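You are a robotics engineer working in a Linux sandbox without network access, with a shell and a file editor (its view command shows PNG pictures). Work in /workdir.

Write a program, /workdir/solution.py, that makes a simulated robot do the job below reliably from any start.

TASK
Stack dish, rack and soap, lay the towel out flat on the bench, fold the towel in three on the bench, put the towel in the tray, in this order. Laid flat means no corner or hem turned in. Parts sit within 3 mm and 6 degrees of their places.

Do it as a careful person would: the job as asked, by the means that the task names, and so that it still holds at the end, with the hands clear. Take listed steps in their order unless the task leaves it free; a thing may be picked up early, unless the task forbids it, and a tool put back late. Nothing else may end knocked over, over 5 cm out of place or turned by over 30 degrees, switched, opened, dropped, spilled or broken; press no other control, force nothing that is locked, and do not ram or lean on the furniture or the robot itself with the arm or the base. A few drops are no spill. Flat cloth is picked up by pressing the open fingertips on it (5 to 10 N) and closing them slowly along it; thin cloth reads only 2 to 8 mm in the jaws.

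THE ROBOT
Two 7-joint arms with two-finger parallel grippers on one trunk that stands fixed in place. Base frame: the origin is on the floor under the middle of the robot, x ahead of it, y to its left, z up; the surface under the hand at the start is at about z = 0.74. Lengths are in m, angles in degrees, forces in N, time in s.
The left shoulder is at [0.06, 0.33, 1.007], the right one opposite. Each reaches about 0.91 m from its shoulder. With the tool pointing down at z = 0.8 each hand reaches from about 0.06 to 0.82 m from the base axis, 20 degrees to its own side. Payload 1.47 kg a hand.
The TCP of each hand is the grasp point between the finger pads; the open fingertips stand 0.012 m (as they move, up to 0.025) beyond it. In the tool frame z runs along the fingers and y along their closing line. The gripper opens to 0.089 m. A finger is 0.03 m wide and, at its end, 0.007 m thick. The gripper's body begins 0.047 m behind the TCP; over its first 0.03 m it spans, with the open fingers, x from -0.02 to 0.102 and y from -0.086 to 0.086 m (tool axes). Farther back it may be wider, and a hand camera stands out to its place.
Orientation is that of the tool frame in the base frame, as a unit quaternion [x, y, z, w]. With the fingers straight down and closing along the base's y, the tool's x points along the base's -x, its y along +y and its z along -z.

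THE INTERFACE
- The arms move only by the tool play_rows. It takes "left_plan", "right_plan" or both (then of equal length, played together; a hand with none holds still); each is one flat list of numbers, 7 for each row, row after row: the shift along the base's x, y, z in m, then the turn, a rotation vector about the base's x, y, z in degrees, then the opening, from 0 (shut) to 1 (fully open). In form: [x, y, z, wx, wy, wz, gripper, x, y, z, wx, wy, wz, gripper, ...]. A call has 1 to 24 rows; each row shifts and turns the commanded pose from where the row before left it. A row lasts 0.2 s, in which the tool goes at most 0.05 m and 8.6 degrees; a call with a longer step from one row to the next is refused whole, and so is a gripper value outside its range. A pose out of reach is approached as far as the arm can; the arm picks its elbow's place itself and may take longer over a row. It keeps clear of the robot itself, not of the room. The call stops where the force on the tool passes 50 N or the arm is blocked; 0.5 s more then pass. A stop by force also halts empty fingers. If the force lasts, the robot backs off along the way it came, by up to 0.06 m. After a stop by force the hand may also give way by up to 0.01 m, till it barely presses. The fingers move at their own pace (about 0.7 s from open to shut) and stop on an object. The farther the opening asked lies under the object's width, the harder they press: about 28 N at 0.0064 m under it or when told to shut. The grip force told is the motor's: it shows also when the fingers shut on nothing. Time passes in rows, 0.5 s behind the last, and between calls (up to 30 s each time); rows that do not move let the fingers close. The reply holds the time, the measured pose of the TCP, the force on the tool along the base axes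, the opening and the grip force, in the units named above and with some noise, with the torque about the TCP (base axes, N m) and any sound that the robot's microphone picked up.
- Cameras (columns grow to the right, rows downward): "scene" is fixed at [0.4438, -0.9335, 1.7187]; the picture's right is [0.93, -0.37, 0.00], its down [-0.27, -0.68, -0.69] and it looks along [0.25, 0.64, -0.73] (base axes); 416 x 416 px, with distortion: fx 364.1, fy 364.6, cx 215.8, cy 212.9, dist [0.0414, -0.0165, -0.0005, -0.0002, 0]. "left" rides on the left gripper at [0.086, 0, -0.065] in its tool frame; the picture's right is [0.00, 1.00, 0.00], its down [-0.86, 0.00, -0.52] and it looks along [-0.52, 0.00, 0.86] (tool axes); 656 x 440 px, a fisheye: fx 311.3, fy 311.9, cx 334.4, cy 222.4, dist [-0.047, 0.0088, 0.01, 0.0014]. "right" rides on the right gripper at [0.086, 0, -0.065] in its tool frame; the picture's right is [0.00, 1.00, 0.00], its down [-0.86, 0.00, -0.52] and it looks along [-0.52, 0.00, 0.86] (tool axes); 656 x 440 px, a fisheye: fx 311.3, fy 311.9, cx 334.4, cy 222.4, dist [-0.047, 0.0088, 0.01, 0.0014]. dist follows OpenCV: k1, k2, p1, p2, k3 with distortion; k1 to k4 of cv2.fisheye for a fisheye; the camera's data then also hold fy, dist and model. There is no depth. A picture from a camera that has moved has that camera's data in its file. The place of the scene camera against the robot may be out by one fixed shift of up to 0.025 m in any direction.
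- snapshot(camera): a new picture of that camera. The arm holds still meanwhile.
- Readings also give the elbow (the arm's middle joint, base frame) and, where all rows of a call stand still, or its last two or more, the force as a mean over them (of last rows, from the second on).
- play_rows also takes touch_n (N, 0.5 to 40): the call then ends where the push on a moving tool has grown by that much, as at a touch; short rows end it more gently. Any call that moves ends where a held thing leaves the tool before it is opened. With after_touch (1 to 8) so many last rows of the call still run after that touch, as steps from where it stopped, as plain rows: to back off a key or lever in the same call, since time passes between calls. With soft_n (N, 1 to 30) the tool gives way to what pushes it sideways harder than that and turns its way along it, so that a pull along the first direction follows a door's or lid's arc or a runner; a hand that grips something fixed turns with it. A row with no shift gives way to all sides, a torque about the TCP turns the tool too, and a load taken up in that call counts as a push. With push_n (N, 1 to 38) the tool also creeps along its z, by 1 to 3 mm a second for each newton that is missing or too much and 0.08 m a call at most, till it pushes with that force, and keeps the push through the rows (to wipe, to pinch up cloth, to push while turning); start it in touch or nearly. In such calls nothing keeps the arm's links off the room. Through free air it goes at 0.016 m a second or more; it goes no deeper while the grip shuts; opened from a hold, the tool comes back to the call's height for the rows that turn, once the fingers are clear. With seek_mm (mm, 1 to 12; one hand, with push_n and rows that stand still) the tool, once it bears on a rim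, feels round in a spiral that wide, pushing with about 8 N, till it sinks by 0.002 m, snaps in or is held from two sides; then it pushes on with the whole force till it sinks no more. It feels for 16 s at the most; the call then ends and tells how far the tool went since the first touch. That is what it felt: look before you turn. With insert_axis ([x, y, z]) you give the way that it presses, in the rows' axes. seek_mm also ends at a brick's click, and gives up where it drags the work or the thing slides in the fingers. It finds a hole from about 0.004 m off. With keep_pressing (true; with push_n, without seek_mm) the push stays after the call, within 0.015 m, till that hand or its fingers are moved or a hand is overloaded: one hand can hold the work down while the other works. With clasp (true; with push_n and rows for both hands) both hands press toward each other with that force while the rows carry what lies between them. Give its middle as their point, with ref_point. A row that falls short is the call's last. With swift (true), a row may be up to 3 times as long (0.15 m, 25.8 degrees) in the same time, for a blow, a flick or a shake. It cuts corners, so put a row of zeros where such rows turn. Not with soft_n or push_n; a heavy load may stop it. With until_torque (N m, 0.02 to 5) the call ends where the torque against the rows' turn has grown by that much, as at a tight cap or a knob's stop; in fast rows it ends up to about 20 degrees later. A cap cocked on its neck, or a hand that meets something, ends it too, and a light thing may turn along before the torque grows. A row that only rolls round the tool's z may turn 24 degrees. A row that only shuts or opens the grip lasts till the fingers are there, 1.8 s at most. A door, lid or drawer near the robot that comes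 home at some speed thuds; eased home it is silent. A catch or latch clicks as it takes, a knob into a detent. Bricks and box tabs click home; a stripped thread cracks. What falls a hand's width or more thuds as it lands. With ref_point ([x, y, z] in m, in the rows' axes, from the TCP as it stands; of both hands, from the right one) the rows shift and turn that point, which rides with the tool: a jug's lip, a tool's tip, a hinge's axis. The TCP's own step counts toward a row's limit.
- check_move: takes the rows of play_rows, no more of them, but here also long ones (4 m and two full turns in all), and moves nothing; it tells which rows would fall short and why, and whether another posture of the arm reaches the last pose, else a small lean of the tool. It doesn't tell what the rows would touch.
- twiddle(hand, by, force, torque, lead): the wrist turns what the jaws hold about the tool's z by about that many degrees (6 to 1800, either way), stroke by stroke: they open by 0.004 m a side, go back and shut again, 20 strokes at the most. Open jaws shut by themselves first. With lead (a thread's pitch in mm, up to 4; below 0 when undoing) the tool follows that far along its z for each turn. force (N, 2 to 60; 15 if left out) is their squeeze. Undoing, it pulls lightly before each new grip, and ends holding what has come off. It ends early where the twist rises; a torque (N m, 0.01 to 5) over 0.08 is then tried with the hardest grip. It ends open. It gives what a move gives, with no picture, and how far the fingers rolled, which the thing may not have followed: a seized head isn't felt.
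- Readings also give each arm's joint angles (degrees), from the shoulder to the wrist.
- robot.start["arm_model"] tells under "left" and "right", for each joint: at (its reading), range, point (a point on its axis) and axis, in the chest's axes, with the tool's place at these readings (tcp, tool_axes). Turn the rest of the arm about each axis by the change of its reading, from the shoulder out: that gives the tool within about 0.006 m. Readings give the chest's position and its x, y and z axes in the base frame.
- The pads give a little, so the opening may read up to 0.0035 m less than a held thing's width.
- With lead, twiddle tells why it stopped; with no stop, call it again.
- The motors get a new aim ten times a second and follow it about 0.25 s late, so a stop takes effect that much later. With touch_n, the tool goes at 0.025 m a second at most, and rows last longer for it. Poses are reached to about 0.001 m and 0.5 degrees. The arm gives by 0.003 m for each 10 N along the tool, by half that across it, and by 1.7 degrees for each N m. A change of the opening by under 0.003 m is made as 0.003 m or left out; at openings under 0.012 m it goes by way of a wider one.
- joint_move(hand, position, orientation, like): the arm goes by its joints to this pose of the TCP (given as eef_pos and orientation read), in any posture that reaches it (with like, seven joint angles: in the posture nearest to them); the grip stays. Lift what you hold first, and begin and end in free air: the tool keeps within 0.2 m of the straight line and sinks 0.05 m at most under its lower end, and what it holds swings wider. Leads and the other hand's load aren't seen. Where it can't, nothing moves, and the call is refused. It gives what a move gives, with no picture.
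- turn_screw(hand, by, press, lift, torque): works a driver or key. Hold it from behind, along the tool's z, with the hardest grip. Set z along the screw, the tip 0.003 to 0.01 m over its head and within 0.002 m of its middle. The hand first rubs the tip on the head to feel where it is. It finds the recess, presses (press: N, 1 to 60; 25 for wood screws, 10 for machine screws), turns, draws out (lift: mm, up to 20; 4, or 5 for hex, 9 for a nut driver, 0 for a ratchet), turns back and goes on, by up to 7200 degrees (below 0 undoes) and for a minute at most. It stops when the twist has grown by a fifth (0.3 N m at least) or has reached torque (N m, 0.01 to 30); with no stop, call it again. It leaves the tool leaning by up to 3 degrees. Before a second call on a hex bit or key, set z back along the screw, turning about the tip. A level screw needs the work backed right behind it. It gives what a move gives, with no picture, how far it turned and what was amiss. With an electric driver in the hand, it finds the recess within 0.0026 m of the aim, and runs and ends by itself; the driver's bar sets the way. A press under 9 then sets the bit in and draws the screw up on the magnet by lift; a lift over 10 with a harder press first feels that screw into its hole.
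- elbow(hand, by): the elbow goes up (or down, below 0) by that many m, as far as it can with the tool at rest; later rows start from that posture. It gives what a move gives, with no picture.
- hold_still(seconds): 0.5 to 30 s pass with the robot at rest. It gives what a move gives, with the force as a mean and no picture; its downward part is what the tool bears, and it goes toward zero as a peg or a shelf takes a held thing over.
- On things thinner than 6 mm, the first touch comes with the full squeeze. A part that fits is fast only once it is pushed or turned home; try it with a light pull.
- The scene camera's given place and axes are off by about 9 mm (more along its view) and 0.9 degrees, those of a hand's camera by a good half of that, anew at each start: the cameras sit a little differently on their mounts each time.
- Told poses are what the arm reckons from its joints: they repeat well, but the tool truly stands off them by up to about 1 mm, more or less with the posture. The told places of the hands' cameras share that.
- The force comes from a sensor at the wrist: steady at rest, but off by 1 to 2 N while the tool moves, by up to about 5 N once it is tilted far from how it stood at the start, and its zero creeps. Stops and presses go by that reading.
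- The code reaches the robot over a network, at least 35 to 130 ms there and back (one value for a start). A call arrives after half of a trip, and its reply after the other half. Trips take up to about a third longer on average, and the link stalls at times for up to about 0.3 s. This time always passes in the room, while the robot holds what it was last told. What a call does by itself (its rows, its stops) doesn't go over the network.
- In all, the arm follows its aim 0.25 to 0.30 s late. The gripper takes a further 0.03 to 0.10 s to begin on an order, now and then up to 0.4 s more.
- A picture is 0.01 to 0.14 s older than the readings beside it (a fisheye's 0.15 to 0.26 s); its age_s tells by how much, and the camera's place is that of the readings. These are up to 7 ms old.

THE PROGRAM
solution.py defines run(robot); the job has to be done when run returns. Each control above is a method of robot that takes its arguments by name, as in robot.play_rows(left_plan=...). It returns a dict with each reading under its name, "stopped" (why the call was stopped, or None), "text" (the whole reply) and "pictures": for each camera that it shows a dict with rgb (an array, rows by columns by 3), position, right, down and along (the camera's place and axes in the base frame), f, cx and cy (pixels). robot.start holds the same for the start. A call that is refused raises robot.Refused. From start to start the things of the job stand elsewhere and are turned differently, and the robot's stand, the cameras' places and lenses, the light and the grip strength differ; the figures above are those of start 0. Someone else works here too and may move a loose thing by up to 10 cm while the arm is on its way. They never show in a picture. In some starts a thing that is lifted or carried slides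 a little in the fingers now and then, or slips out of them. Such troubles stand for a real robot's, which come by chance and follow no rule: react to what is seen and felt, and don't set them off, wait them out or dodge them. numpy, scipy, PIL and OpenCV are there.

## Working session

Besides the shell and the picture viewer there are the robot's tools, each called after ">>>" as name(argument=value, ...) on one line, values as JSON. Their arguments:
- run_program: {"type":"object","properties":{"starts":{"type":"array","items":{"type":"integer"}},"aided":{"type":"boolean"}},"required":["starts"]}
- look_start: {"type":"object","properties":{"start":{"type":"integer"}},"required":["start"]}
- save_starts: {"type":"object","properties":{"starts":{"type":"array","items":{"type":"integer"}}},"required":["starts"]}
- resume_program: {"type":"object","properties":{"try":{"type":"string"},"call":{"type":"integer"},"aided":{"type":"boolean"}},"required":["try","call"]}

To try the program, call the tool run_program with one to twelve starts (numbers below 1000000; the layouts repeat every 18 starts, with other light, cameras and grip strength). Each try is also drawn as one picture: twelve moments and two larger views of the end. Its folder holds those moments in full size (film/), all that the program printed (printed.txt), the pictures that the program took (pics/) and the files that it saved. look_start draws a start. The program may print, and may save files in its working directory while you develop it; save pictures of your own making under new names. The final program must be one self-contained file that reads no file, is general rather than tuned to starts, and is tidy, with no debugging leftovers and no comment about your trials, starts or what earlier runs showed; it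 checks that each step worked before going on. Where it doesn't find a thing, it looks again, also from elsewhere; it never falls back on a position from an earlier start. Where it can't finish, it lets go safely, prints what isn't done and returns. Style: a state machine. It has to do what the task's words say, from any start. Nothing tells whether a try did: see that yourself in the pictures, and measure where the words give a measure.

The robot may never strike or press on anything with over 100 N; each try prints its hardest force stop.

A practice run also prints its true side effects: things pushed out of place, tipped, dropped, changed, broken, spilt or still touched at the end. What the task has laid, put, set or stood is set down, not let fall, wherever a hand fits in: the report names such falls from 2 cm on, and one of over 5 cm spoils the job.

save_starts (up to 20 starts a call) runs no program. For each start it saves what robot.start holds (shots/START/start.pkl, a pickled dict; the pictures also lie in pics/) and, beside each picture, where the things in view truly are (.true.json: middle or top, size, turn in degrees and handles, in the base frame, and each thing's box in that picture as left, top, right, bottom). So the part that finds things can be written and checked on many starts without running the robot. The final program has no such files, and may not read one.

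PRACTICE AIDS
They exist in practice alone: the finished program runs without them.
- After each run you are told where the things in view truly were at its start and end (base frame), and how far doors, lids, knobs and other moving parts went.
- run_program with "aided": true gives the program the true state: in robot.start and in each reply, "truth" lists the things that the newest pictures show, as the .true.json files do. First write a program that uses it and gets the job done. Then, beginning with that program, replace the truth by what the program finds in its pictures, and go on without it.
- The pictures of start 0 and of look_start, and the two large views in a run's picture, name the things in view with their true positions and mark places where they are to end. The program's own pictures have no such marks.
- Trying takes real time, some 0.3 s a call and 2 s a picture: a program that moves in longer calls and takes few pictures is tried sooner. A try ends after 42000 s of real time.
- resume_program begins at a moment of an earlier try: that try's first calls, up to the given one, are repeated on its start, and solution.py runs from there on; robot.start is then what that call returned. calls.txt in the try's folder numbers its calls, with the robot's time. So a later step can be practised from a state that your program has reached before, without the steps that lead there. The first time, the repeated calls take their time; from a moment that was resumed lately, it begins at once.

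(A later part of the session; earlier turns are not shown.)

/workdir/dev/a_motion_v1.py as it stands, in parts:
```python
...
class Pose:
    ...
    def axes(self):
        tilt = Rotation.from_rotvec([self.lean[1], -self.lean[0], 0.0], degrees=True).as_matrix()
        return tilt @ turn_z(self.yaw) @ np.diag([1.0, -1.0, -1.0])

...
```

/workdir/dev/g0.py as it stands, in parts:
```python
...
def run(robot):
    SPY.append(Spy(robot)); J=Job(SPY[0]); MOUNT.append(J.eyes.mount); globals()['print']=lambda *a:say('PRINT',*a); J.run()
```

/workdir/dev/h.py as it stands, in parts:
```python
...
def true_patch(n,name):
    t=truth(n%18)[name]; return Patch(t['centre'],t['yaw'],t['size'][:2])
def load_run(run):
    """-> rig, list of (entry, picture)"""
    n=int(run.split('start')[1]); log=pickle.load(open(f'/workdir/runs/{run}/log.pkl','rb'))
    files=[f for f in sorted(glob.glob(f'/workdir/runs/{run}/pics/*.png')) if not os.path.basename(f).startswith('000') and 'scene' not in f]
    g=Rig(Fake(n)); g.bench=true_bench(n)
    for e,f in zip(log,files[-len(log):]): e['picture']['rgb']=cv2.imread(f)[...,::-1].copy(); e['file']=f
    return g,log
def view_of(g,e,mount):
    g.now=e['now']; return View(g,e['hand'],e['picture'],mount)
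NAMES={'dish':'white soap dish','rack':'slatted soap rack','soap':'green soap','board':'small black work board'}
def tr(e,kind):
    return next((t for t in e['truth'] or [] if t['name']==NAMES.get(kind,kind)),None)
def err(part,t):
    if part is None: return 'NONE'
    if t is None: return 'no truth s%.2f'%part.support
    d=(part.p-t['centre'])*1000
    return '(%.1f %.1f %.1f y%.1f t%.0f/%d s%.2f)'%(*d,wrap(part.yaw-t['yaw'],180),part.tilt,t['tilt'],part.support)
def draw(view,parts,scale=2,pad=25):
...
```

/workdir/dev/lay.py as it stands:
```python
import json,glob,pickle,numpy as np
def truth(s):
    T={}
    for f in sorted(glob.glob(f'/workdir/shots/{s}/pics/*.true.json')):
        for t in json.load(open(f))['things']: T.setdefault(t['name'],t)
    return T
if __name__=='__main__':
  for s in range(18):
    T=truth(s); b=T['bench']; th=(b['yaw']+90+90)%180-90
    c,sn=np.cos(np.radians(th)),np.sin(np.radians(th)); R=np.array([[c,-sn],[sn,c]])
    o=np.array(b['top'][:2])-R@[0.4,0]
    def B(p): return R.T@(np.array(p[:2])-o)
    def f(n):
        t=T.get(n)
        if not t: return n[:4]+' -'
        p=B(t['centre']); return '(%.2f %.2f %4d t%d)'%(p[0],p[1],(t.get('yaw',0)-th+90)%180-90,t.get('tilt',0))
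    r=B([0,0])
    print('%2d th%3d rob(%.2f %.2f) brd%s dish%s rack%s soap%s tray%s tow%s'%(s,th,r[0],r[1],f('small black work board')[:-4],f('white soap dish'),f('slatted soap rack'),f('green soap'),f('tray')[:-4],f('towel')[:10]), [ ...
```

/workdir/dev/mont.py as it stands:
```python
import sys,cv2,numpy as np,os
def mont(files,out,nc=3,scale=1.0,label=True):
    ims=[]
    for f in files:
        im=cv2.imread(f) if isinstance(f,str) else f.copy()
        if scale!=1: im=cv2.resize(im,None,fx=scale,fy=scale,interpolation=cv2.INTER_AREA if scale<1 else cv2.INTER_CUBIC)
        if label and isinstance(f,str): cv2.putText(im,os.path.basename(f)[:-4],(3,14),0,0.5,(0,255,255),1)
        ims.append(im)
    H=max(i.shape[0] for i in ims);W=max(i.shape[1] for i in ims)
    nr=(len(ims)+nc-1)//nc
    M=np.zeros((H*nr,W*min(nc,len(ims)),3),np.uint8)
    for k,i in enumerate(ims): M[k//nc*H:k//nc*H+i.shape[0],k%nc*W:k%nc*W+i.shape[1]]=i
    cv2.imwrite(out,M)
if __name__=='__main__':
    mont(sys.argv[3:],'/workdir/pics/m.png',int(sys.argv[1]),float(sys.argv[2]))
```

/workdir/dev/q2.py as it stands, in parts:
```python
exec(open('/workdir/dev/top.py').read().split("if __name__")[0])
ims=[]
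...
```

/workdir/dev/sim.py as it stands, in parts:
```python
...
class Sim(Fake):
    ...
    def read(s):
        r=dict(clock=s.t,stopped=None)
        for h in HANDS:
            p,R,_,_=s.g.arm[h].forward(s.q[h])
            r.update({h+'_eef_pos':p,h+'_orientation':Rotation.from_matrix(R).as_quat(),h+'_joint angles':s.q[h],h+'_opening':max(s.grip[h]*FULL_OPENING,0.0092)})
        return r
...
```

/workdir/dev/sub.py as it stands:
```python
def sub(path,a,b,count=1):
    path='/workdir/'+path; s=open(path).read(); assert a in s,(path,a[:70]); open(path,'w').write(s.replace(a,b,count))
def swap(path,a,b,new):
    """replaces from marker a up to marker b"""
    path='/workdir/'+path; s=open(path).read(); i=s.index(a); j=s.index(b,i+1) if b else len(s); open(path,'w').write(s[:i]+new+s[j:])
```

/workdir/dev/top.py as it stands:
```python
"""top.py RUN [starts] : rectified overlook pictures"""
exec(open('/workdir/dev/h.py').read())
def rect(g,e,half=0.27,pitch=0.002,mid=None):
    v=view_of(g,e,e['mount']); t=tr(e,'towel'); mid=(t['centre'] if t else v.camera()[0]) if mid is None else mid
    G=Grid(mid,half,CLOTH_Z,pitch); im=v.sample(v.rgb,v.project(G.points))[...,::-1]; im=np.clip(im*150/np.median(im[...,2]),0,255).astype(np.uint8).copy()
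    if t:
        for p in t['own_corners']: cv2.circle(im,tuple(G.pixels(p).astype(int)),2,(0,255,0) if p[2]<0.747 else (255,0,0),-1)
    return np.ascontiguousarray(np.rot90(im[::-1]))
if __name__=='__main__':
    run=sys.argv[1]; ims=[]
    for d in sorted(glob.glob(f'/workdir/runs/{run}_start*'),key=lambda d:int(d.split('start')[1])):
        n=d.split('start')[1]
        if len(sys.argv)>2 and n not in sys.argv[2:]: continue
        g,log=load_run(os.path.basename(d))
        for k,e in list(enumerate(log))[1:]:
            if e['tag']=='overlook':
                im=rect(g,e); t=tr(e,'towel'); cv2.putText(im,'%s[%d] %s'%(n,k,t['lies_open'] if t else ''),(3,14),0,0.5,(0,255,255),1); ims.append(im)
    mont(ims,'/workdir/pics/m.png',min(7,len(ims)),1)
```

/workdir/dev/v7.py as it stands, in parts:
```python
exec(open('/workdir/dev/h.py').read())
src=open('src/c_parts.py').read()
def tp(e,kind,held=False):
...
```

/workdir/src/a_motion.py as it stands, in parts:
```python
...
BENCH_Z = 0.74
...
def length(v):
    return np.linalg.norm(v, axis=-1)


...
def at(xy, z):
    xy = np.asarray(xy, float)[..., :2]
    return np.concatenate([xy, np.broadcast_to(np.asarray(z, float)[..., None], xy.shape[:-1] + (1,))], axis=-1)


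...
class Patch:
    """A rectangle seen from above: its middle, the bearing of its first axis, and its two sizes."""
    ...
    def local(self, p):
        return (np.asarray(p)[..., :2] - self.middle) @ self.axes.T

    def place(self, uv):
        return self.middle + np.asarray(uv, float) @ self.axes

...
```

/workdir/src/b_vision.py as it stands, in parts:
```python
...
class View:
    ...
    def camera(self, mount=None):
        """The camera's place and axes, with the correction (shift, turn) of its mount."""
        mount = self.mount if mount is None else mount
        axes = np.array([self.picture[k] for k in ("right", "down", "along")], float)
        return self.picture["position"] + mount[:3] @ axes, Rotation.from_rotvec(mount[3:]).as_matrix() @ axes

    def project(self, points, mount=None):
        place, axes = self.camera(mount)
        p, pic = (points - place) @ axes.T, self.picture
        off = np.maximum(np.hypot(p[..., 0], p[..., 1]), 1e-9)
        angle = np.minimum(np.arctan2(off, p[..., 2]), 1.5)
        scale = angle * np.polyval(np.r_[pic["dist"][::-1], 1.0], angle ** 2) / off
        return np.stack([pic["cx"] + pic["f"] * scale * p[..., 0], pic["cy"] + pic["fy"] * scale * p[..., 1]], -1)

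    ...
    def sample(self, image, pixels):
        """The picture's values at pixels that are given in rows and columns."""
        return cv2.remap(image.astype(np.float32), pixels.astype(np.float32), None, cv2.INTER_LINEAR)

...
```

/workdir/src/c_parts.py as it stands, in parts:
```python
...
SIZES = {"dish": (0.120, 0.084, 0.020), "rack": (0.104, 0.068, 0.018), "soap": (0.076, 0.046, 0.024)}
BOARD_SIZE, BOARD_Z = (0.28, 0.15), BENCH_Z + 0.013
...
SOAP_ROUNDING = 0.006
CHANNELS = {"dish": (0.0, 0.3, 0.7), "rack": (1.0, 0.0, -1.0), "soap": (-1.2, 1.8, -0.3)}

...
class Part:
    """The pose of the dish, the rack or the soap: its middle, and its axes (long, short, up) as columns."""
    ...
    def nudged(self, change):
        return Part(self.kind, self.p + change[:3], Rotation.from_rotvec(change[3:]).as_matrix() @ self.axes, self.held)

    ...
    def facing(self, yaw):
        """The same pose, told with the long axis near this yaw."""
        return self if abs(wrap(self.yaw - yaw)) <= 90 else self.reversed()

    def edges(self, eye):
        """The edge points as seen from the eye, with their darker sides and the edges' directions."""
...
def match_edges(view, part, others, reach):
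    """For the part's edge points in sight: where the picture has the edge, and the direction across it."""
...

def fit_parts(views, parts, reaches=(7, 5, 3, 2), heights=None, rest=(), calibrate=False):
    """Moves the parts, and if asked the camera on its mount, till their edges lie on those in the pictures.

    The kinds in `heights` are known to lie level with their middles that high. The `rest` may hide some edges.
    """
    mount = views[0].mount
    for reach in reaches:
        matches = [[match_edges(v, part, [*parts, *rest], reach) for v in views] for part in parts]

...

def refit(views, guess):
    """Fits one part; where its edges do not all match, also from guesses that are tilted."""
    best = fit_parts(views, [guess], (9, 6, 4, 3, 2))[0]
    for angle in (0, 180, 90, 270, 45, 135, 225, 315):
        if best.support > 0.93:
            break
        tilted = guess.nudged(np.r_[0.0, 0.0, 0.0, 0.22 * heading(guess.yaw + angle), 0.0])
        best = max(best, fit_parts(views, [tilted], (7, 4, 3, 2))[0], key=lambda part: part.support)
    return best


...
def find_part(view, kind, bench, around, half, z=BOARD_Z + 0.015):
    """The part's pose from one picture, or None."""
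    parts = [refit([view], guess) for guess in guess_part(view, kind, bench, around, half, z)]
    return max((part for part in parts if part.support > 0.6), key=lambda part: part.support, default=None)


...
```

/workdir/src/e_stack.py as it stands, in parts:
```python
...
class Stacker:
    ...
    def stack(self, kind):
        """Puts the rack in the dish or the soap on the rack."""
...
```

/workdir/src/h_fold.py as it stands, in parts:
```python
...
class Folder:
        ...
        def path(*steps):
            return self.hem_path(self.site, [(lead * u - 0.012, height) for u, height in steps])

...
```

```bash
cd /workdir; cat src/e_stack.py
```

```text
# ---------------------------------------------------------------- stacking

GRIP_DEPTH = {"dish": 0.011, "rack": 0.008, "soap": 0.015}
RACK_SEAT = DISH_FLOOR + (SIZES["rack"][2] - SIZES["dish"][2]) / 2
SIGHT_NOISE = {"rack": (0.0026, 0.003, 2.5, 6.0), "soap": (0.001, 0.003, 1.5, 5.0)}
SEATED = {"rack": (0.003, 0.004, 4.0, 5.5), "soap": (0.0018, 0.005, 3.5, 6.0)}
SOAP_SEAT = RACK_SEAT + (SIZES["rack"][2] + SIZES["soap"][2]) / 2


def grasps(part):
    """Ways to take a part, as (cost, TCP, tool axes, opening before, width held)."""
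    long, short, up = part.axes.T
    top = part.p + part.size[2] / 2 * up
    holds = []
    if part.kind == "dish":
        for side, shift in itertools.product((1, -1), (0.0, 0.02, -0.02)):
            wall = top + side * (part.size[1] - DISH_WALL) / 2 * short + shift * long
            holds += [(20 * abs(shift) + cost, wall, long, DISH_WALL, room, 0.0) for room, cost in ((0.01, 0), (0.005, 0.5))]
    else:
        width = part.size[1] if part.kind == "soap" else 2 * SLATS[-1] + SLAT_WIDTH
        pitches = (0.0, 18.0, -18.0) if part.kind == "soap" else (0.0,)
        for shift, (room, cost), pitch in itertools.product((0.0, 0.012, -0.012), ((0.008, 0), (0.004, 0.5)), pitches):
            holds.append((60 * abs(shift) + cost + abs(pitch) / 20, top + shift * long, long, width, room, pitch))
        if part.kind == "soap":
            holds.append((2.0, top, short, part.size[0], 0.006, 0.0))
    for (cost, point, edge, width, room, pitch), sign, shallow in itertools.product(holds, (1, -1), (0.0, 0.003)):
        closing = np.cross(-up, sign * edge)
        axes = Rotation.from_rotvec(pitch * closing, degrees=True).as_matrix() @ np.c_[sign * edge, closing, -up]
        tcp = point - (GRIP_DEPTH[part.kind] - shallow) * up - tip_reach(width) * axes[:, 2]
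        yield cost + 1000 * shallow, tcp, axes, min(width + 2 * room, FULL_OPENING), width


def finger_room(tcp, axes, opening, obstacles):
    """The gap between the open fingers and those obstacles, given as (patch, top), that reach up to them."""
    gap = 0.05
    for side in (1, -1):
        tip = tcp + axes @ [0.0, side * (opening / 2 + 0.005), 0.022]
        finger = Patch(tip, bearing(axes[:, 0]), (0.032, 0.012))
        gap = min([gap] + [finger.gap_to(patch) for patch, top in obstacles if top > tip[2] - 0.003])
    return gap


def obstacle(part):
    return part.patch, part.p[2] + np.abs(part.axes[2]) @ part.size / 2


def carried(tool, part, goal):
    """The tool's pose that brings a held part to the goal."""
    turn = goal.axes @ part.axes.T
    return Pose.from_axes(goal.p + turn @ (tool.p - part.p), turn @ tool.axes, tool.yaw + wrap(goal.yaw - part.yaw))


def riding(part, before, after):
    """Where a held part is after the tool has moved."""
    turn = after.axes @ before.axes.T
    return Part(part.kind, after.p + turn @ (part.p - before.p), turn @ part.axes, held=True)


def offset(part, goal):
    """How far a part is from its goal: level distance, height, turn and tilt."""
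    tilt = np.degrees(length(part.axes[:, 2] - goal.axes[:, 2]))
    return np.array([length((part.p - goal.p)[:2]), abs(part.p[2] - goal.p[2]), abs(wrap(part.yaw - goal.yaw, 180)), tilt])


class Stacker:
    """Finds, takes and sets down the dish, the rack and the soap with one hand."""

    def __init__(self, rig, eyes, hand, board):
        self.rig, self.eyes, self.hand, self.board = rig, eyes, hand, board
        self.parts = {}
        self.held = self.width = None
        self.rack_offset = np.zeros(3)

    def survey(self):
        """Looks at the parts from all round, which also tells how the camera sits on its mount."""
        rig, side, views = self.rig, SIDE[self.hand], []
        out = heading(rig.arm[self.hand].azimuth(self.board.middle))
        for ahead, height, turn, lean in ((-0.07, 0.29, 125, 15), (0.0, 0.38, 85, 22), (0.10, 0.29, 20, 28), (0.02, 0.28, -55, 5)):
            views.append(self.eyes.look_over(self.hand, self.board.middle + ahead * out, height, side * turn, lean))
        found = [next(filter(None, (find_part(v, kind, rig.bench, self.board.middle, 0.28) for v in views[1:])), None)
                 for kind in SIZES]
        if sum(part is not None for part in found) < 2:
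            raise Trouble("the parts are not in sight")
        self.parts = {part.kind: part for part in calibrate(views, [part for part in found if part])}
        self.board = find_board(views[1:3], rig.bench) or self.board
        return views

    def search(self, kind):
        """Finds a part anew, from one place after another."""
        last = self.parts[kind].p[:2] if kind in self.parts else self.board.middle
        bench = self.rig.bench
        for target, height, turn in ((last, 0.27, 70), (self.board.middle, 0.38, 85), (last, 0.33, 0),
                                     (bench.place([-0.2, 0.1 * SIDE[self.hand]]), 0.4, 85)):
            view = self.eyes.look_over(self.hand, target, height, SIDE[self.hand] * turn, 22)
            part = find_part(view, kind, bench, target, height * 0.7)
            if part:
                self.parts[kind] = part
                return part
        raise Trouble(f"the {kind} is not to be found")

    def recheck(self, view, kind):
        """The part's pose in a new picture, or None."""
        known = self.parts[kind]
        part = fit_parts([view], [known], (5, 3, 2), rest=self.parts.values())[0]
        if part.support < 0.75:
            found = find_part(view, kind, self.rig.bench, known.p, 0.17, known.p[2] + 0.008)
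            part = max(part, found or part, key=lambda p: p.support)
        if part.support < 0.6:
            return None
        self.parts[kind] = part.facing(known.yaw)
        return self.parts[kind]

    def relocate(self):
        """Finds all three parts again."""
        view = self.eyes.look_over(self.hand, self.board.middle, 0.33, SIDE[self.hand] * 85, 22)
        for kind in [kind for kind in SIZES if kind not in self.parts or not self.recheck(view, kind)]:
            self.search(kind)
        self.board = find_board([view], self.rig.bench) or self.board

    def obstacles(self, kind):
        return [obstacle(part) for part in self.parts.values() if part.kind != kind] + [(self.board, BOARD_Z)]

    def site_cost(self, dish):
        """How ill a level dish would stand here, or None if it cannot."""
        bench, board, patch = self.rig.bench, self.board, dish.patch
        others = [part for part in self.parts.values() if part.kind != "dish"]
        gap = min([0.03] + [patch.gap_to(part.patch) for part in others])
        reach = length(patch.middle - self.rig.arm[self.hand].shoulder[:2])
        if gap < 0.007 or not 0.29 < reach < 0.68 or bench.gap(patch.corners()).max() > -0.02:
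            return None
        if dish.p[2] > BOARD_Z + 0.003 and board.gap(patch.middle) < -0.026:
            cost = 40 * np.maximum(board.gap(patch.corners()), 0.0).max()
        elif dish.p[2] < BOARD_Z + 0.003 and board.gap_to(patch) > 0.008:
            cost = 2.0
        else:
            return None
        for part in others:
            if not any(finger_room(tcp, axes, opening, [obstacle(dish)]) > 0.005
                       for _, tcp, axes, opening, _ in grasps(part)):
                return None
        inward = SIDE[self.hand] * (bench.local(board.middle)[1] - bench.local(patch.corners())[:, 1]).max()
        to_wall = bench.size[1] / 2 - abs(bench.local(patch.middle)[1])
        return cost + 40 * (0.03 - gap) + 30 * max(inward - 0.06, 0.0) + 40 * max(0.2 - to_wall, 0.0) + 8 * max(0.36 - reach, 0.0)

    def dish_site(self):
        """Where the dish should go to stand firm and out of the towel's way; None if it stands well."""
        dish, sites = self.parts["dish"], []
        spots = [(u, v, BOARD_Z) for u in np.arange(-0.1, 0.101, 0.01) for v in (-0.045, -0.03, -0.015, 0.0, 0.015, 0.03, 0.045)]
        spots += [(u, v, BENCH_Z) for u in (-0.22, -0.2, 0.2, 0.22) for v in (-0.04, 0.0, 0.04)]
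        for (u, v, z), turn in itertools.product(spots, (0, 90)):
            yaw = dish.yaw + wrap(self.board.angle + turn - dish.yaw, 180)
            site = Part("dish", at(self.board.place([u, v]), z + dish.size[2] / 2), turn_z(yaw))
            cost = self.site_cost(site)
            if cost is not None:
                sites.append((cost + abs(yaw - dish.yaw) / 300 + length(site.p - dish.p), site))
        here = self.site_cost(dish) if dish.tilt < 3 else None
        if not sites and here is None:
            raise Trouble("there is no room for the dish")
        cost, site = min(sites, key=lambda pair: pair[0], default=(np.inf, None))
        return None if here is not None and here < cost + 0.5 else site

    def seat(self, kind):
        """The place of the rack in the dish, or of the soap on the rack."""
        dish = self.parts["dish"]
        local = [0.0, 0.0, RACK_SEAT] if kind == "rack" else self.rack_offset / 2 + [0.0, 0.0, SOAP_SEAT]
        return Part(kind, dish.place(local), dish.axes)

    def plans(self, part, goal):
        """Paths that take the part to the goal, the easiest first, each with its grasp."""
        arm, found = self.rig.arm[self.hand], []
        goals = [goal.facing(part.yaw)] if part.kind == "dish" else [goal, goal.reversed()]
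        for (cost, tcp, axes, opening, width), end in itertools.product(grasps(part), goals):
            room = finger_room(tcp, axes, opening, self.obstacles(part.kind))
            grasp = Pose.from_axes(tcp, axes, arm.azimuth(tcp))
            drop = carried(grasp, part, end)
            if part.kind == "dish":
                room = min(room, finger_room(drop.p, drop.axes, opening, self.obstacles(part.kind)))
            if room > 0.002:
                cost += abs(drop.yaw - grasp.yaw) / 200 + 100 * max(0.006 - room, 0.0)
                cost += sum(abs(SIDE[self.hand] * (p.yaw - arm.azimuth(p.p)) - 20) for p in (grasp, drop)) / 300
                path = [grasp.backed(0.06), grasp, grasp.raised(0.04), drop.raised(0.04), drop, drop.raised(0.06)]
                found.append((cost, path, opening, width, end.yaw))
        return [plan[1:] for plan in sorted(found, key=lambda plan: plan[0])]

    def take(self, kind, goal):
        """Takes a part, once two looks agree on where it lies. Gives the yaw that it is to end with."""
        rig, hand = self.rig, self.hand
        for _ in range(5):
            part = self.parts[kind]
            path, opening, width, end_yaw = rig.pick(hand, self.plans(part, goal))
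            self.eyes.rise(hand, path[0].p[2])
            rig.go(hand, path[0], path[1:], grip=1.0, settle=2)
            seen = self.recheck(self.eyes.look(hand), kind)
            if seen is None:
                self.search(kind)
            elif (offset(seen, part) < (0.004, 0.004, 4, 5)).all():
                break
        else:
            raise Trouble(f"the {kind} does not lie still")
        grasp = carried(path[1], part, seen)
        rig.follow({hand: grasp.backed(0.028)}, step=0.015, grips={hand: opening / FULL_OPENING}, settle=1)
        again = self.recheck(self.eyes.look(hand), kind)
        if again is None or offset(again, seen)[0] > 0.003:
            raise Trouble(f"the {kind} has been moved")
        if rig.follow({hand: grasp}, step=0.004, touch_n=6):
            raise Trouble(f"the fingers met something at the {kind}")
        rig.set_grip({hand: max(width - 0.009, 0.0) / FULL_OPENING}, rows=3)
        if abs(rig.opening(hand) - width) > 0.004:
            raise Trouble(f"the {kind} is not in the fingers")
        tool, closing = rig.pose(hand), grasp.axes[:, 1]
        centred = riding(seen, grasp, tool.moved_to(grasp.p + closing * ((tool.p - grasp.p) @ closing)))
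        self.held, self.width = (centred, tool), width
        return end_yaw

    def load(self):
        """The held part as it should be now."""
        return riding(*self.held, self.rig.pose(self.hand))

    def carry(self, goal, over=False):
        """Moves the held part to the goal; with `over`, just above everything that stands on the way."""
        rig, tool, part = self.rig, self.rig.pose(self.hand), self.load()
        path = [carried(tool, part, goal)]
        if over:
            clear = max(top for _, top in self.obstacles(part.kind)) + 0.009
            path = [pose.raised(max(clear - 2 * p.p[2] + obstacle(p)[1], 0.004))
                    for pose, p in ((tool, part), (path[0], goal))] + path
        rig.follow({self.hand: path}, step=0.02, turn=6.0, gentle=over, settle=2)
        rig.home_in(self.hand, path[-1])
        if rig.opening(self.hand) < self.width - 0.005:
            raise Trouble(f"the {part.kind} has slipped out")

    def sight(self):
        """Looks at the held part over the dish; tells whether it lies in the fingers as it was thought to."""
        view, part, dish = self.eyes.look(self.hand), self.load(), self.parts["dish"]
        seen = fit_parts([view], [part], (14, 9, 6, 4, 2))[0]
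        if seen.support < 0.5:
            raise Trouble(f"the {part.kind} does not show in the fingers")
        under = fit_parts([view], [dish], (8, 5, 3, 2), heights={"dish": dish.p[2]}, rest=[seen])[0]
        if under.support < 0.4 or offset(under, dish)[0] > 0.0035:
            raise Trouble("the dish has been moved")
        slid = offset(seen, part) > SIGHT_NOISE[part.kind]
        if slid.any():
            self.held = Part(part.kind, seen.p, (seen if slid[2:].any() else part).axes, held=True), self.rig.pose(self.hand)
        return not slid.any()

    def lower(self, goal):
        """Lowers the held part to the goal or till it bears; tells by how much it stays short."""
        rig = self.rig
        end = carried(rig.pose(self.hand), self.load(), goal)
        rig.follow({self.hand: end}, step=0.002, touch_n=3)
        return rig.pose(self.hand).p[2] - end.p[2]

    def let_go(self):
        rig, part = self.rig, self.load()
        rig.set_grip({self.hand: min((self.width + 0.013) / FULL_OPENING, 1.0)}, rows=4)
        self.parts[part.kind], self.held = Part(part.kind, part.p, part.axes), None
        rig.follow({self.hand: rig.pose(self.hand).raised(0.06)}, step=0.012, gentle=True)

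    def put_back(self):
        """After trouble: sets what is still held down where it came from."""
        if self.held and self.rig.opening(self.hand) > self.width - 0.005:
            source = self.parts[self.held[0].kind].facing(self.held[0].yaw)
            self.carry(source.raised(0.012), over=True)
            self.lower(source.raised(-0.004))
        if self.held:
            self.let_go()

    def set_dish(self):
        """Stands the dish where it is firm, if it is not there."""
        site = self.dish_site()
        if site is not None:
            site = site.facing(self.take("dish", site))
            self.carry(site.raised(0.01), over=True)
            if self.lower(site.raised(-0.003)) > 0.008:
                raise Trouble("something is under the dish")
            self.let_go()

    def stack(self, kind):
        """Puts the rack in the dish or the soap on the rack."""
        rig, hand = self.rig, self.hand
        goal = self.seat(kind).facing(self.take(kind, self.seat(kind)))
        hover, stop = (0.021, GRIP_DEPTH["rack"] - 0.003) if kind == "rack" else (0.009, -0.002)
        self.carry(goal.raised(hover), over=True)
        for _ in range(8):
            if self.sight():
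                free = rig.wrench(hand)
                if self.lower(goal.raised(stop)) < 0.0055:
                    self.let_go()
                    return
                goal = goal.nudged(np.r_[self.off_the_rim(free), 0.0, 0.0, 0.0])
                rig.follow({hand: rig.pose(hand).raised(0.006)})
            self.carry(goal.raised(hover))
        raise Trouble(f"the {kind} does not go into its place")

    def off_the_rim(self, free):
        """A small shift away from the side on which the held part bears, as the wrist feels it."""
        self.rig.play({self.hand: [np.r_[np.zeros(6), self.rig.grip[self.hand]]] * 4}, push_n=3, keep_pressing=True)
        part, (force, torque) = self.load(), self.rig.wrench(self.hand) - free
        bears_at = self.rig.pose(self.hand).p + np.cross(force, torque) / max(force @ force, 1.0)
        share = ((bears_at - part.p) @ part.axes)[:2] / (part.size[:2] / 2)
        return -0.0013 * part.axes[:, :2] @ np.clip(share * np.abs(share), -1.0, 1.0)

    def inspect(self, top):
        """Looks at the stack from above; tells whether its top part sits as it should."""
        rig, hand = self.rig, self.hand
        upper = list(SIZES)[1:list(SIZES).index(top) + 1]
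        for _ in range(2):
            dish = self.parts["dish"]
            turn = rig.easy_yaw(hand, dish.p, dish.yaw, 90.0, 60 * SIDE[hand]) - rig.arm[hand].azimuth(dish.p)
            view = self.eyes.look_over(hand, dish.p, 0.21, turn, 20)
            fitted = fit_parts([view], [dish] + [self.seat(kind) for kind in upper], (8, 5, 3, 2))
            if fitted[0].support > 0.7:
                break
            self.search("dish")
        else:
            raise Trouble("the dish does not show clearly")
        dish, part = fitted[0], fitted[-1]
        self.parts["dish"] = dish
        if top == "dish":
            return dish.tilt < 4
        if top == "rack":
            self.rack_offset = np.clip((part.p - dish.p) @ dish.axes, -0.0013, 0.0013) * [1, 1, 0]
        self.parts.update({kind: self.seat(kind) for kind in upper})
        return part.support > 0.55 and (offset(part, self.seat(top)) < SEATED[top]).all()

    def see_seated(self, kind):
        """Stacks the rack or the soap unless it already sits in its place, and sees that it does."""
        if offset(self.parts[kind], self.seat(kind))[0] < 0.008 and (self.inspect(kind) or self.inspect(kind)):
            return
        self.stack(kind)
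        if not self.inspect(kind):
            raise Trouble(f"the {kind} does not sit in its place")
```

```bash
cd /workdir; cat > dev/q4.py <<'E'
exec(open('/workdir/dev/h.py').read())
g,log=load_run('027_start35'); M=np.zeros(6)
S=[e for e in log if e['tag']=='survey']; views=[view_of(g,e,M) for e in S]; board=true_patch(35,NAMES['board'])
print(log[7]['mount'])
for k in SIZES: print(k,[err(find_part(v,k,g.bench,board.middle,0.28),tr(S[0],k)) for v in views])
parts=[next(filter(None,(find_part(v,k,g.bench,board.middle,0.28) for v in views[1:])),None) for k in SIZES]
ims=[draw(v,parts,1) for v in views]
for r in (10,7,5,3):
    parts=fit_parts(views,parts,(r,),calibrate=True); print(r,M,[err(p,tr(S[0],p.kind)) for p in parts])
ims+=[draw(v,parts,1) for v in views]
mont(ims,'/workdir/pics/m.png',4,1)
E
python3 dev/q4.py
```

```text
[ 0.002  0.006 -0.028  0.007 -0.008  0.025]
dish ['(-7.9 -3.1 0.0 y-0.9 t1/0 s1.00)', '(-8.9 3.7 3.7 y-0.9 t0/0 s1.00)', '(-0.8 8.3 4.1 y-0.8 t1/0 s0.99)', '(8.0 0.5 2.9 y-1.1 t1/0 s1.00)']
rack ['(-8.8 -3.5 3.7 y0.0 t5/8 s0.87)', '(-8.5 4.2 3.8 y-0.7 t3/8 s0.86)', 'NONE', '(8.7 -0.1 3.2 y-1.2 t5/8 s0.85)']
soap ['(-9.3 -1.7 2.1 y-0.5 t15/14 s1.00)', '(-11.2 4.3 -2.9 y0.1 t13/14 s1.00)', '(-4.8 9.0 -3.0 y-0.2 t14/14 s1.00)', '(5.2 1.4 -1.7 y-0.0 t13/14 s1.00)']
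10 [ 0.001  0.005 -0.025  0.01  -0.011  0.025] ['(-7.2 3.0 26.1 y1.0 t1/0 s0.80)', '(-7.8 -1.7 27.0 y1.1 t5/8 s0.57)', '(-4.7 -1.9 26.4 y1.6 t14/14 s0.81)']
7 [ 0.001  0.006 -0.027  0.008 -0.011  0.025] ['(-7.5 2.9 28.0 y0.8 t1/0 s0.84)', '(-7.8 -1.3 28.5 y0.9 t4/8 s0.58)', '(-4.7 -1.8 28.2 y1.3 t14/14 s0.81)']
5 [ 0.001  0.006 -0.027  0.008 -0.01   0.025] ['(-7.4 2.9 28.1 y0.8 t1/0 s0.84)', '(-7.8 -1.2 28.9 y0.9 t4/8 s0.57)', '(-4.7 -1.7 28.5 y1.2 t14/14 s0.81)']
3 [ 0.002  0.006 -0.028  0.008 -0.009  0.024] ['(-7.4 2.9 28.7 y0.7 t1/0 s0.84)', '(-7.7 -1.1 29.9 y0.9 t4/8 s0.57)', '(-4.7 -1.7 29.1 y1.2 t14/14 s0.82)']
```

```bash
cd /workdir; cat > dev/tray.py <<'E'
exec(open('/workdir/dev/top.py').read().split("if __name__")[0])
ims=[]
for d in sorted(sum([glob.glob(f'/workdir/runs/{r}_start*') for r in sys.argv[1:]],[]),key=lambda d:int(d.split('start')[1])):
    n=d.split('start')[1]; g,log=load_run(os.path.basename(d))
    for k,e in enumerate(log):
        if e['tag']=='overlook' and k and log[k-1]['tag']=='lay':
            t=tr(e,'towel'); y=next(t for t in e['truth'] if 'tray' in t['name']); T=Patch(y['top'],y['yaw'],y['size'][:2])
            v=view_of(g,e,e['mount']); uv=np.stack(np.meshgrid(np.arange(-0.12,0.12,0.001),np.arange(0.19,-0.19,-0.001)),-1)
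            im=v.sample(v.rgb,v.project(at(T.place(uv),0.76)))[...,::-1]; im=np.clip((im*150/np.median(im[...,2])-50)*1.6,0,255).astype(np.uint8).copy()
            for p in T.local(np.array(t['own_corners'])): cv2.circle(im,(int(120+1000*p[0]),int(190-1000*p[1])),2,(255,0,0),-1)
            cv2.putText(im,n,(3,14),0,0.5,(0,255,255),1); ims.append(im)
            print(n,(np.c_[T.local(np.array(t['own_corners'])),np.array(t['own_corners'])[:,2]-0.745]*1000).round().astype(int).tolist(),t['top_z'],t['lies_open'])
mont(ims,'/workdir/pics/m.png',min(6,len(ims)),1)
E
python3 dev/tray.py 027
for n in 27 30; do grep -B28 "FAIL set_soap" runs/027_start$n/debug.txt | grep "LOOK\|sight\|lower\|touch" | sed 's/ towel.*//' | cut -c1-200; echo; done; grep -B12 "FAIL set_dish" runs/027_start20/debug.txt | sed 's/ towel.*//' | cut -c1-200;  grep -A9 "FAIL set_dish" runs/027_start20/debug.txt | grep LOOK | cut -c1-150
```

```text
18 [[-44, 140, 24], [-24, -131, 24], [61, -151, 3], [61, 143, 24]] 0.782 0.32
20 [[92, -124, 21], [63, 157, 13], [-44, 150, 20], [-11, -126, 3]] 0.783 0.33
22 [[-49, -165, 14], [-61, 128, 21], [44, 134, 25], [60, -151, 17]] 0.777 0.33
23 [[-70, -124, 14], [-20, 135, 22], [87, 129, 12], [33, -145, 26]] 0.785 0.31
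24 [[-53, 133, 22], [-66, -152, 11], [46, -156, 11], [49, 131, 16]] 0.774 0.32
26 [[65, -138, 19], [33, 145, 20], [-66, 123, 10], [-34, -148, 19]] 0.78 0.32
27 [[60, 138, 11], [16, -143, 18], [-92, -132, 16], [-46, 151, 25]] 0.778 0.32
28 [[75, 136, 13], [46, -158, 18], [-62, -139, 10], [-31, 144, 27]] 0.778 0.33
29 [[-44, 140, 25], [-36, -140, 21], [76, -143, 19], [64, 146, 17]] 0.782 0.32
30 [[63, 133, 13], [44, -157, 6], [-65, -140, 20], [-34, 137, 25]] 0.776 0.33
32 [[44, -136, 11], [38, 132, 23], [-88, 146, 3], [-68, -144, 19]] 0.783 0.34
# 56 LOOK left [16] dish [0.541, 0.29, 0.763] y94.0 t0 rack [0.541, 0.291, 0.768] y94.0 t0 soap [0.396, 0.213, 0.765] y157.0 t0
# 58 LOOK left [17] dish [0.541, 0.29, 0.763] y94.0 t0 rack [0.541, 0.291, 0.768] y94.0 t0 soap [0.396, 0.213, 0.765] y157.0 t0
# 59 play_8 t99.9 l [0.394, 0.2141, 0.7842] F [0.1, 0.1, 0.6] T [-0.02, 0.01, 0.01] op 0.062 0.0 q 15 0 3 153 1 26 -4 touch_n=6 
> sight
# 63 LOOK left [18] dish [0.541, 0.29, 0.763] y94.0 t0 rack [0.541, 0.291, 0.768] y94.0 t0 soap [0.541, 0.287, 0.798] y94.0 t1
< sight True
> lower soap[0.5411 0.2898 0.7861] y-85.5 t0.2 s0.00
# 64 play_6 t109.0 l [0.5411, 0.2894, 0.809] F [-0.1, 0.2, 0.8] T [-0.06, 0.01, 0.0] op 0.046 26.4 q 5 16 0 125 0 38 -81 touch_n=3 stopped in row 6 (left hand): the force on the tool changed by as muc
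< lower 0.0025
# 69 LOOK left [19] dish [0.541, 0.29, 0.763] y94.0 t0 rack [0.541, 0.291, 0.768] y94.0 t0 soap [0.541, 0.287, 0.789] y94.0 t0

# 51 LOOK left [16] dish [0.552, 0.276, 0.763] y81.0 t0 rack [0.553, 0.276, 0.768] y-99.0 t0 soap [0.348, 0.292, 0.765] y-103.0 t0
# 53 LOOK left [17] dish [0.552, 0.276, 0.763] y81.0 t0 rack [0.553, 0.276, 0.768] y-99.0 t0 soap [0.348, 0.292, 0.765] y-103.0 t0
# 54 play_7 t89.9 l [0.3474, 0.2906, 0.7849] F [0.3, -0.1, 0.1] T [0.03, 0.05, 0.0] op 0.0621 0.1 q 30 -12 -25 165 -13 27 94 touch_n=6 
> sight
# 59 LOOK left [18] dish [0.552, 0.276, 0.763] y81.0 t0 rack [0.553, 0.276, 0.768] y-99.0 t0 soap [0.553, 0.277, 0.798] y-99.0 t1
< sight True
> lower soap[0.5528 0.2754 0.7868] y80.8 t0.4 s0.00
# 60 play_6 t100.4 l [0.5528, 0.275, 0.8095] F [-0.4, 0.0, 0.4] T [0.04, -0.03, 0.02] op 0.0461 26.3 q 30 20 -25 121 11 41 79 touch_n=3 stopped in row 6 (left hand): the force on the tool changed by a
< lower 0.0023
# 64 LOOK left [19] dish [0.552, 0.276, 0.763] y81.0 t0 rack [0.553, 0.276, 0.768] y-99.0 t0 soap [0.553, 0.278, 0.789] y-99.0 t0

> recheck view dish
< recheck dish[0.6635 0.5481 0.7439] y-3.9 t12.8 s0.63
# 21 play_4 t35.4 l [0.6425, 0.5104, 0.8249] F [0.2, 0.3, -0.5] op 0.0888 0.1 q -4 30 -14 105 19 35 -35 
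# 22 LOOK left [8] dish [0.66, 0.548, 0.75] y-4.0 t0 rack [0.602, 0.347, 0.756] y103.0 t8 soap [0.411, 0.318, 0.765] y172.0 t0
> recheck view dish
< recheck dish[0.6633 0.5474 0.7438] y-3.7 t14.6 s0.68
# 23 play_4 t37.6 l [0.6465, 0.5102, 0.7944] F [-0.3, -0.3, -0.6] op 0.0266 0.1 q -7 33 -11 106 24 29 -39 
# 24 LOOK left [9] dish [0.66, 0.548, 0.75] y-4.0 t0 rack [0.602, 0.347, 0.756] y103.0 t8 soap [0.411, 0.318, 0.765] y172.0 t0
> recheck view dish
< recheck dish[0.6613 0.5471 0.7455] y-3.4 t9.9 s0.65
# 25 play_8 t40.6 l [0.6544, 0.5098, 0.7743] F [0.6, -0.3, 0.6] T [0.04, 0.03, 0.01] op 0.0266 0.1 q -8 36 -10 104 25 28 -40 touch_n=6 stopped in row 8 (left hand): the force on the tool changed by as
< take TROUBLE the fingers met something at the dish
FAIL set_dish the fingers met something at the dish
# 28 LOOK left [10] dish [0.662, 0.548, 0.75] y-4.0 t0 rack [0.602, 0.347, 0.756] y103.0 t8 soap [0.411, 0.318, 0.765] y172.0 t0 towel open 0.20 top 0
```

View /workdir/pics/m.png

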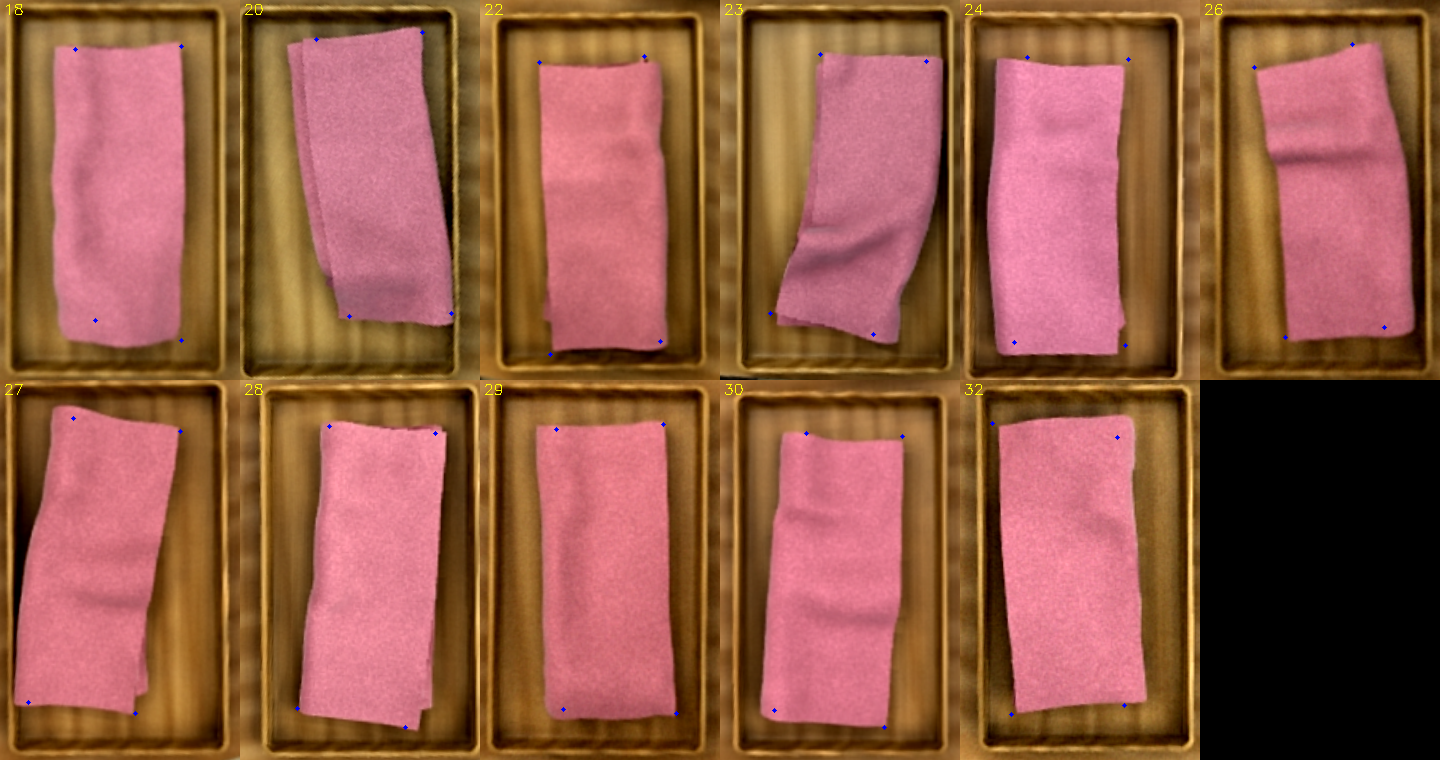

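```bash
cd /workdir; cat > /tmp/ed.py <<'E'
import sys; sys.path.insert(0,'/workdir/dev')
from sub import *
swap('src/c_parts.py','def fit_parts(','def refit(','''def adjust(parts, matches, scale, heights, mount=None):
    """Moves the parts, and the camera's mount if it is given, so that their edges come to lie on the matched ones.

    Each part has a list of (view, its match). The kinds in `heights` lie level with their middles that high.
    """
    def misses(change):
        trial = None if mount is None else mount + change[-6:]
        terms = [change[-6:] if mount is None else 0.5 * trial / MOUNT_SPREAD]
        for k, part in enumerate(parts):
            own = change[6 * k:6 * k + 6]
            moved = part.nudged(own)
            terms.append(own / np.repeat([0.01, 0.15], 3))
            if part.kind in heights:
                terms.append(np.tile(np.r_[moved.axes[:2, 2] / 0.05, (moved.p[2] - heights[part.kind]) / 0.01], 100))
            for view, (_, found, pixels, normal) in matches[k]:
                seen_at = view.project(moved.edges(view.camera(trial)[0])[0], trial)
                terms.append(((seen_at - pixels) * normal).sum(-1)[found])
        return np.concatenate(terms)

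    change = optimize.least_squares(misses, np.zeros(6 * len(parts) + 6), loss="cauchy", f_scale=scale, x_scale=0.001, max_nfev=8).x
    if mount is not None:
        mount += change[-6:]
    return [part.nudged(change[6 * k:6 * k + 6]) for k, part in enumerate(parts)]


def fit_parts(views, parts, reaches, heights=(), rest=(), mount=None):
    """Fits the parts to the pictures, looking for their edges ever nearer by. The `rest` may hide some edges."""
    for reach in reaches:
        matches = [[(v, match_edges(v, part, [*parts, *rest], reach)) for v in views] for part in parts]
        parts = adjust(parts, matches, 0.25 * reach, heights, mount)
    for part in parts:
        hits = sight = 0
        for view in views:
            in_sight, found, pixels, _ = match_edges(view, part, [*parts, *rest], 2)
            hits += (found & (length(view.project(part.edges(view.camera()[0])[0]) - pixels) < 1.0)).sum()
            sight += in_sight.sum()
        part.support = hits / max(sight, 0.25 * len(views) * len(Part.MARKS[part.look][0]))
    return parts


def calibrate(views, sightings, mount):
    """Finds how the camera sits on its mount, and the parts, each from its list of (view, its pose in that view)."""
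    parts = [max((part for _, part in seen), key=lambda part: part.support) for seen in sightings]
    matches = [[(view, match_edges(view, part.facing(best.yaw), (), 2)) for view, part in seen if part.support > best.support - 0.12]
               for best, seen in zip(parts, sightings)]
    parts = fit_parts(views, adjust(parts, matches, 10.0, (), mount), (5, 3), mount=mount)
    parts = [refit(views, part) for part in parts]
    heights = {}
    for part in parts:
        resting = min((z + part.size[2] / 2 for z in (BENCH_Z, BOARD_Z)), key=lambda z: abs(z - part.p[2]))
        if part.tilt < 5 and abs(resting - part.p[2]) < 0.0045:
            heights[part.kind] = resting
    return fit_parts(views, parts, (3, 2, 2), heights, mount=mount)


''')
sub('src/c_parts.py','CHANNELS = {','MOUNT_SPREAD = np.repeat([0.004, 0.008], 3)\nCHANNELS = {')
E
python3 /tmp/ed.py
cat > dev/q4.py <<'E'
exec(open('/workdir/dev/h.py').read())
def one(run):
    g,log=load_run(run); M=np.zeros(6); n=int(run.split('start')[1]); t0=time.time()
    S=[e for e in log if e['tag']=='survey'][:4]; views=[view_of(g,e,M) for e in S]; board=true_patch(n,NAMES['board'])
    sight=[[(v,p) for v in views for p in [find_part(v,k,g.bench,board.middle,0.28)] if p] for k in SIZES]
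    parts=calibrate(views,[s for s in sight if s],M)
    s='%s %s %s d%s %s %.0fs'%(run[9:],[len(s) for s in sight],(M*1000).round().astype(int),np.abs((M-log[7]['mount'])*1000).max().round(1),' '.join(err(p,tr(S[0],p.kind)) for p in parts),time.time()-t0)
    return s
import multiprocessing as mp; cv2.setNumThreads(1)
with mp.Pool(2) as p:
    for l in p.imap(one,[os.path.basename(d) for r in sys.argv[1:] for d in sorted(glob.glob(f'runs/{r}_start*'))]): print(l,flush=True)
E
OMP_NUM_THREADS=1 python3 dev/q4.py 027; ls runs/026_start0/pics | wc -l
```

```text
18 [4, 4, 4] [ 6 -3  0 -4 -5  0] d0.0 (-1.5 -0.1 0.1 y0.3 t11/10 s1.00) (-0.4 0.2 -0.7 y-0.3 t0/0 s0.91) (-1.1 0.1 -1.0 y-0.3 t0/0 s0.99) 6s
20 [4, 2, 4] [ -4   5   0   0  -3 -12] d0.0 (0.1 0.1 0.1 y0.1 t18/18 s0.99) (-0.1 0.9 -1.1 y-0.2 t8/8 s0.86) (0.0 0.9 -1.0 y0.3 t6/0 s0.99) 7s
22 [4, 2, 4] [-2 -6 13  4 -6  3] d0.0 (0.1 -0.4 -0.6 y0.5 t0/0 s1.00) (-0.3 0.0 -0.7 y-0.3 t8/8 s0.94) (-0.8 0.0 -1.1 y0.3 t0/0 s0.96) 5s
23 [4, 4, 4] [ 6 -5 -3  6  5 -6] d0.0 (0.1 -1.1 0.0 y-0.2 t10/9 s0.96) (0.2 -0.1 -0.5 y-0.3 t7/8 s0.87) (-0.1 -0.8 -0.2 y0.3 t0/0 s1.00) 7s
24 [3, 3, 4] [ 0 -3  2 -5 -7  4] d0.1 (-0.2 -0.4 0.0 y-0.1 t0/0 s1.00) (0.6 -0.5 -0.1 y0.4 t8/8 s0.79) (0.0 0.3 -0.3 y0.4 t0/0 s1.00) 6s
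26 [4, 4, 4] [  0  -3 -12  -8  -1  -1] d0.0 (0.5 -0.1 0.6 y-0.4 t0/0 s0.99) (0.4 0.1 0.4 y-0.4 t0/0 s0.88) (-0.6 -0.1 -0.2 y-0.4 t0/0 s0.99) 5s
27 [4, 4, 4] [-3 -2 -3 -4 -5  3] d0.0 (-0.1 0.6 -0.3 y0.7 t0/0 s1.00) (0.2 -1.1 -0.6 y0.3 t6/8 s0.89) (-0.0 -0.6 -0.6 y0.0 t0/0 s0.97) 6s
28 [4, 4, 4] [  6   1   6 -11   1  -8] d0.0 (1.4 -0.0 1.2 y0.5 t0/0 s1.00) (1.1 -0.3 0.3 y0.3 t0/0 s0.90) (1.0 0.3 0.0 y0.3 t0/0 s1.00) 6s
29 [4, 4, 3] [ 1 -1  5 -1 -3 -2] d0.0 (-0.2 -0.2 0.3 y-0.2 t0/0 s1.00) (0.4 -0.7 0.2 y-0.4 t0/0 s0.83) (-0.3 0.5 -0.7 y0.3 t0/0 s0.97) 6s
30 [4, 3, 4] [ 0 -1  6  7 -2 -7] d0.0 (-0.6 0.3 0.9 y-0.4 t13/13 s0.99) (0.4 -0.4 0.2 y0.0 t0/0 s0.90) (-0.2 -0.1 -0.4 y-0.4 t0/0 s1.00) 5s
32 [3, 4, 4] [-2  6 -4 -5  6 -1] d0.0 (-0.6 0.4 0.3 y-0.5 t0/0 s1.00) (-0.9 0.1 0.7 y-0.0 t0/0 s0.79) (-1.4 0.7 -0.2 y0.3 t0/0 s0.93) 9s
35 [4, 3, 4] [ 6  0  3 11 -9  5] d31.0 (-0.9 -0.1 -0.3 y-0.5 t0/0 s1.00) (-0.6 -1.2 0.2 y-0.2 t5/8 s0.78) (-0.5 0.4 0.3 y-0.3 t16/14 s0.97) 6s
144
```

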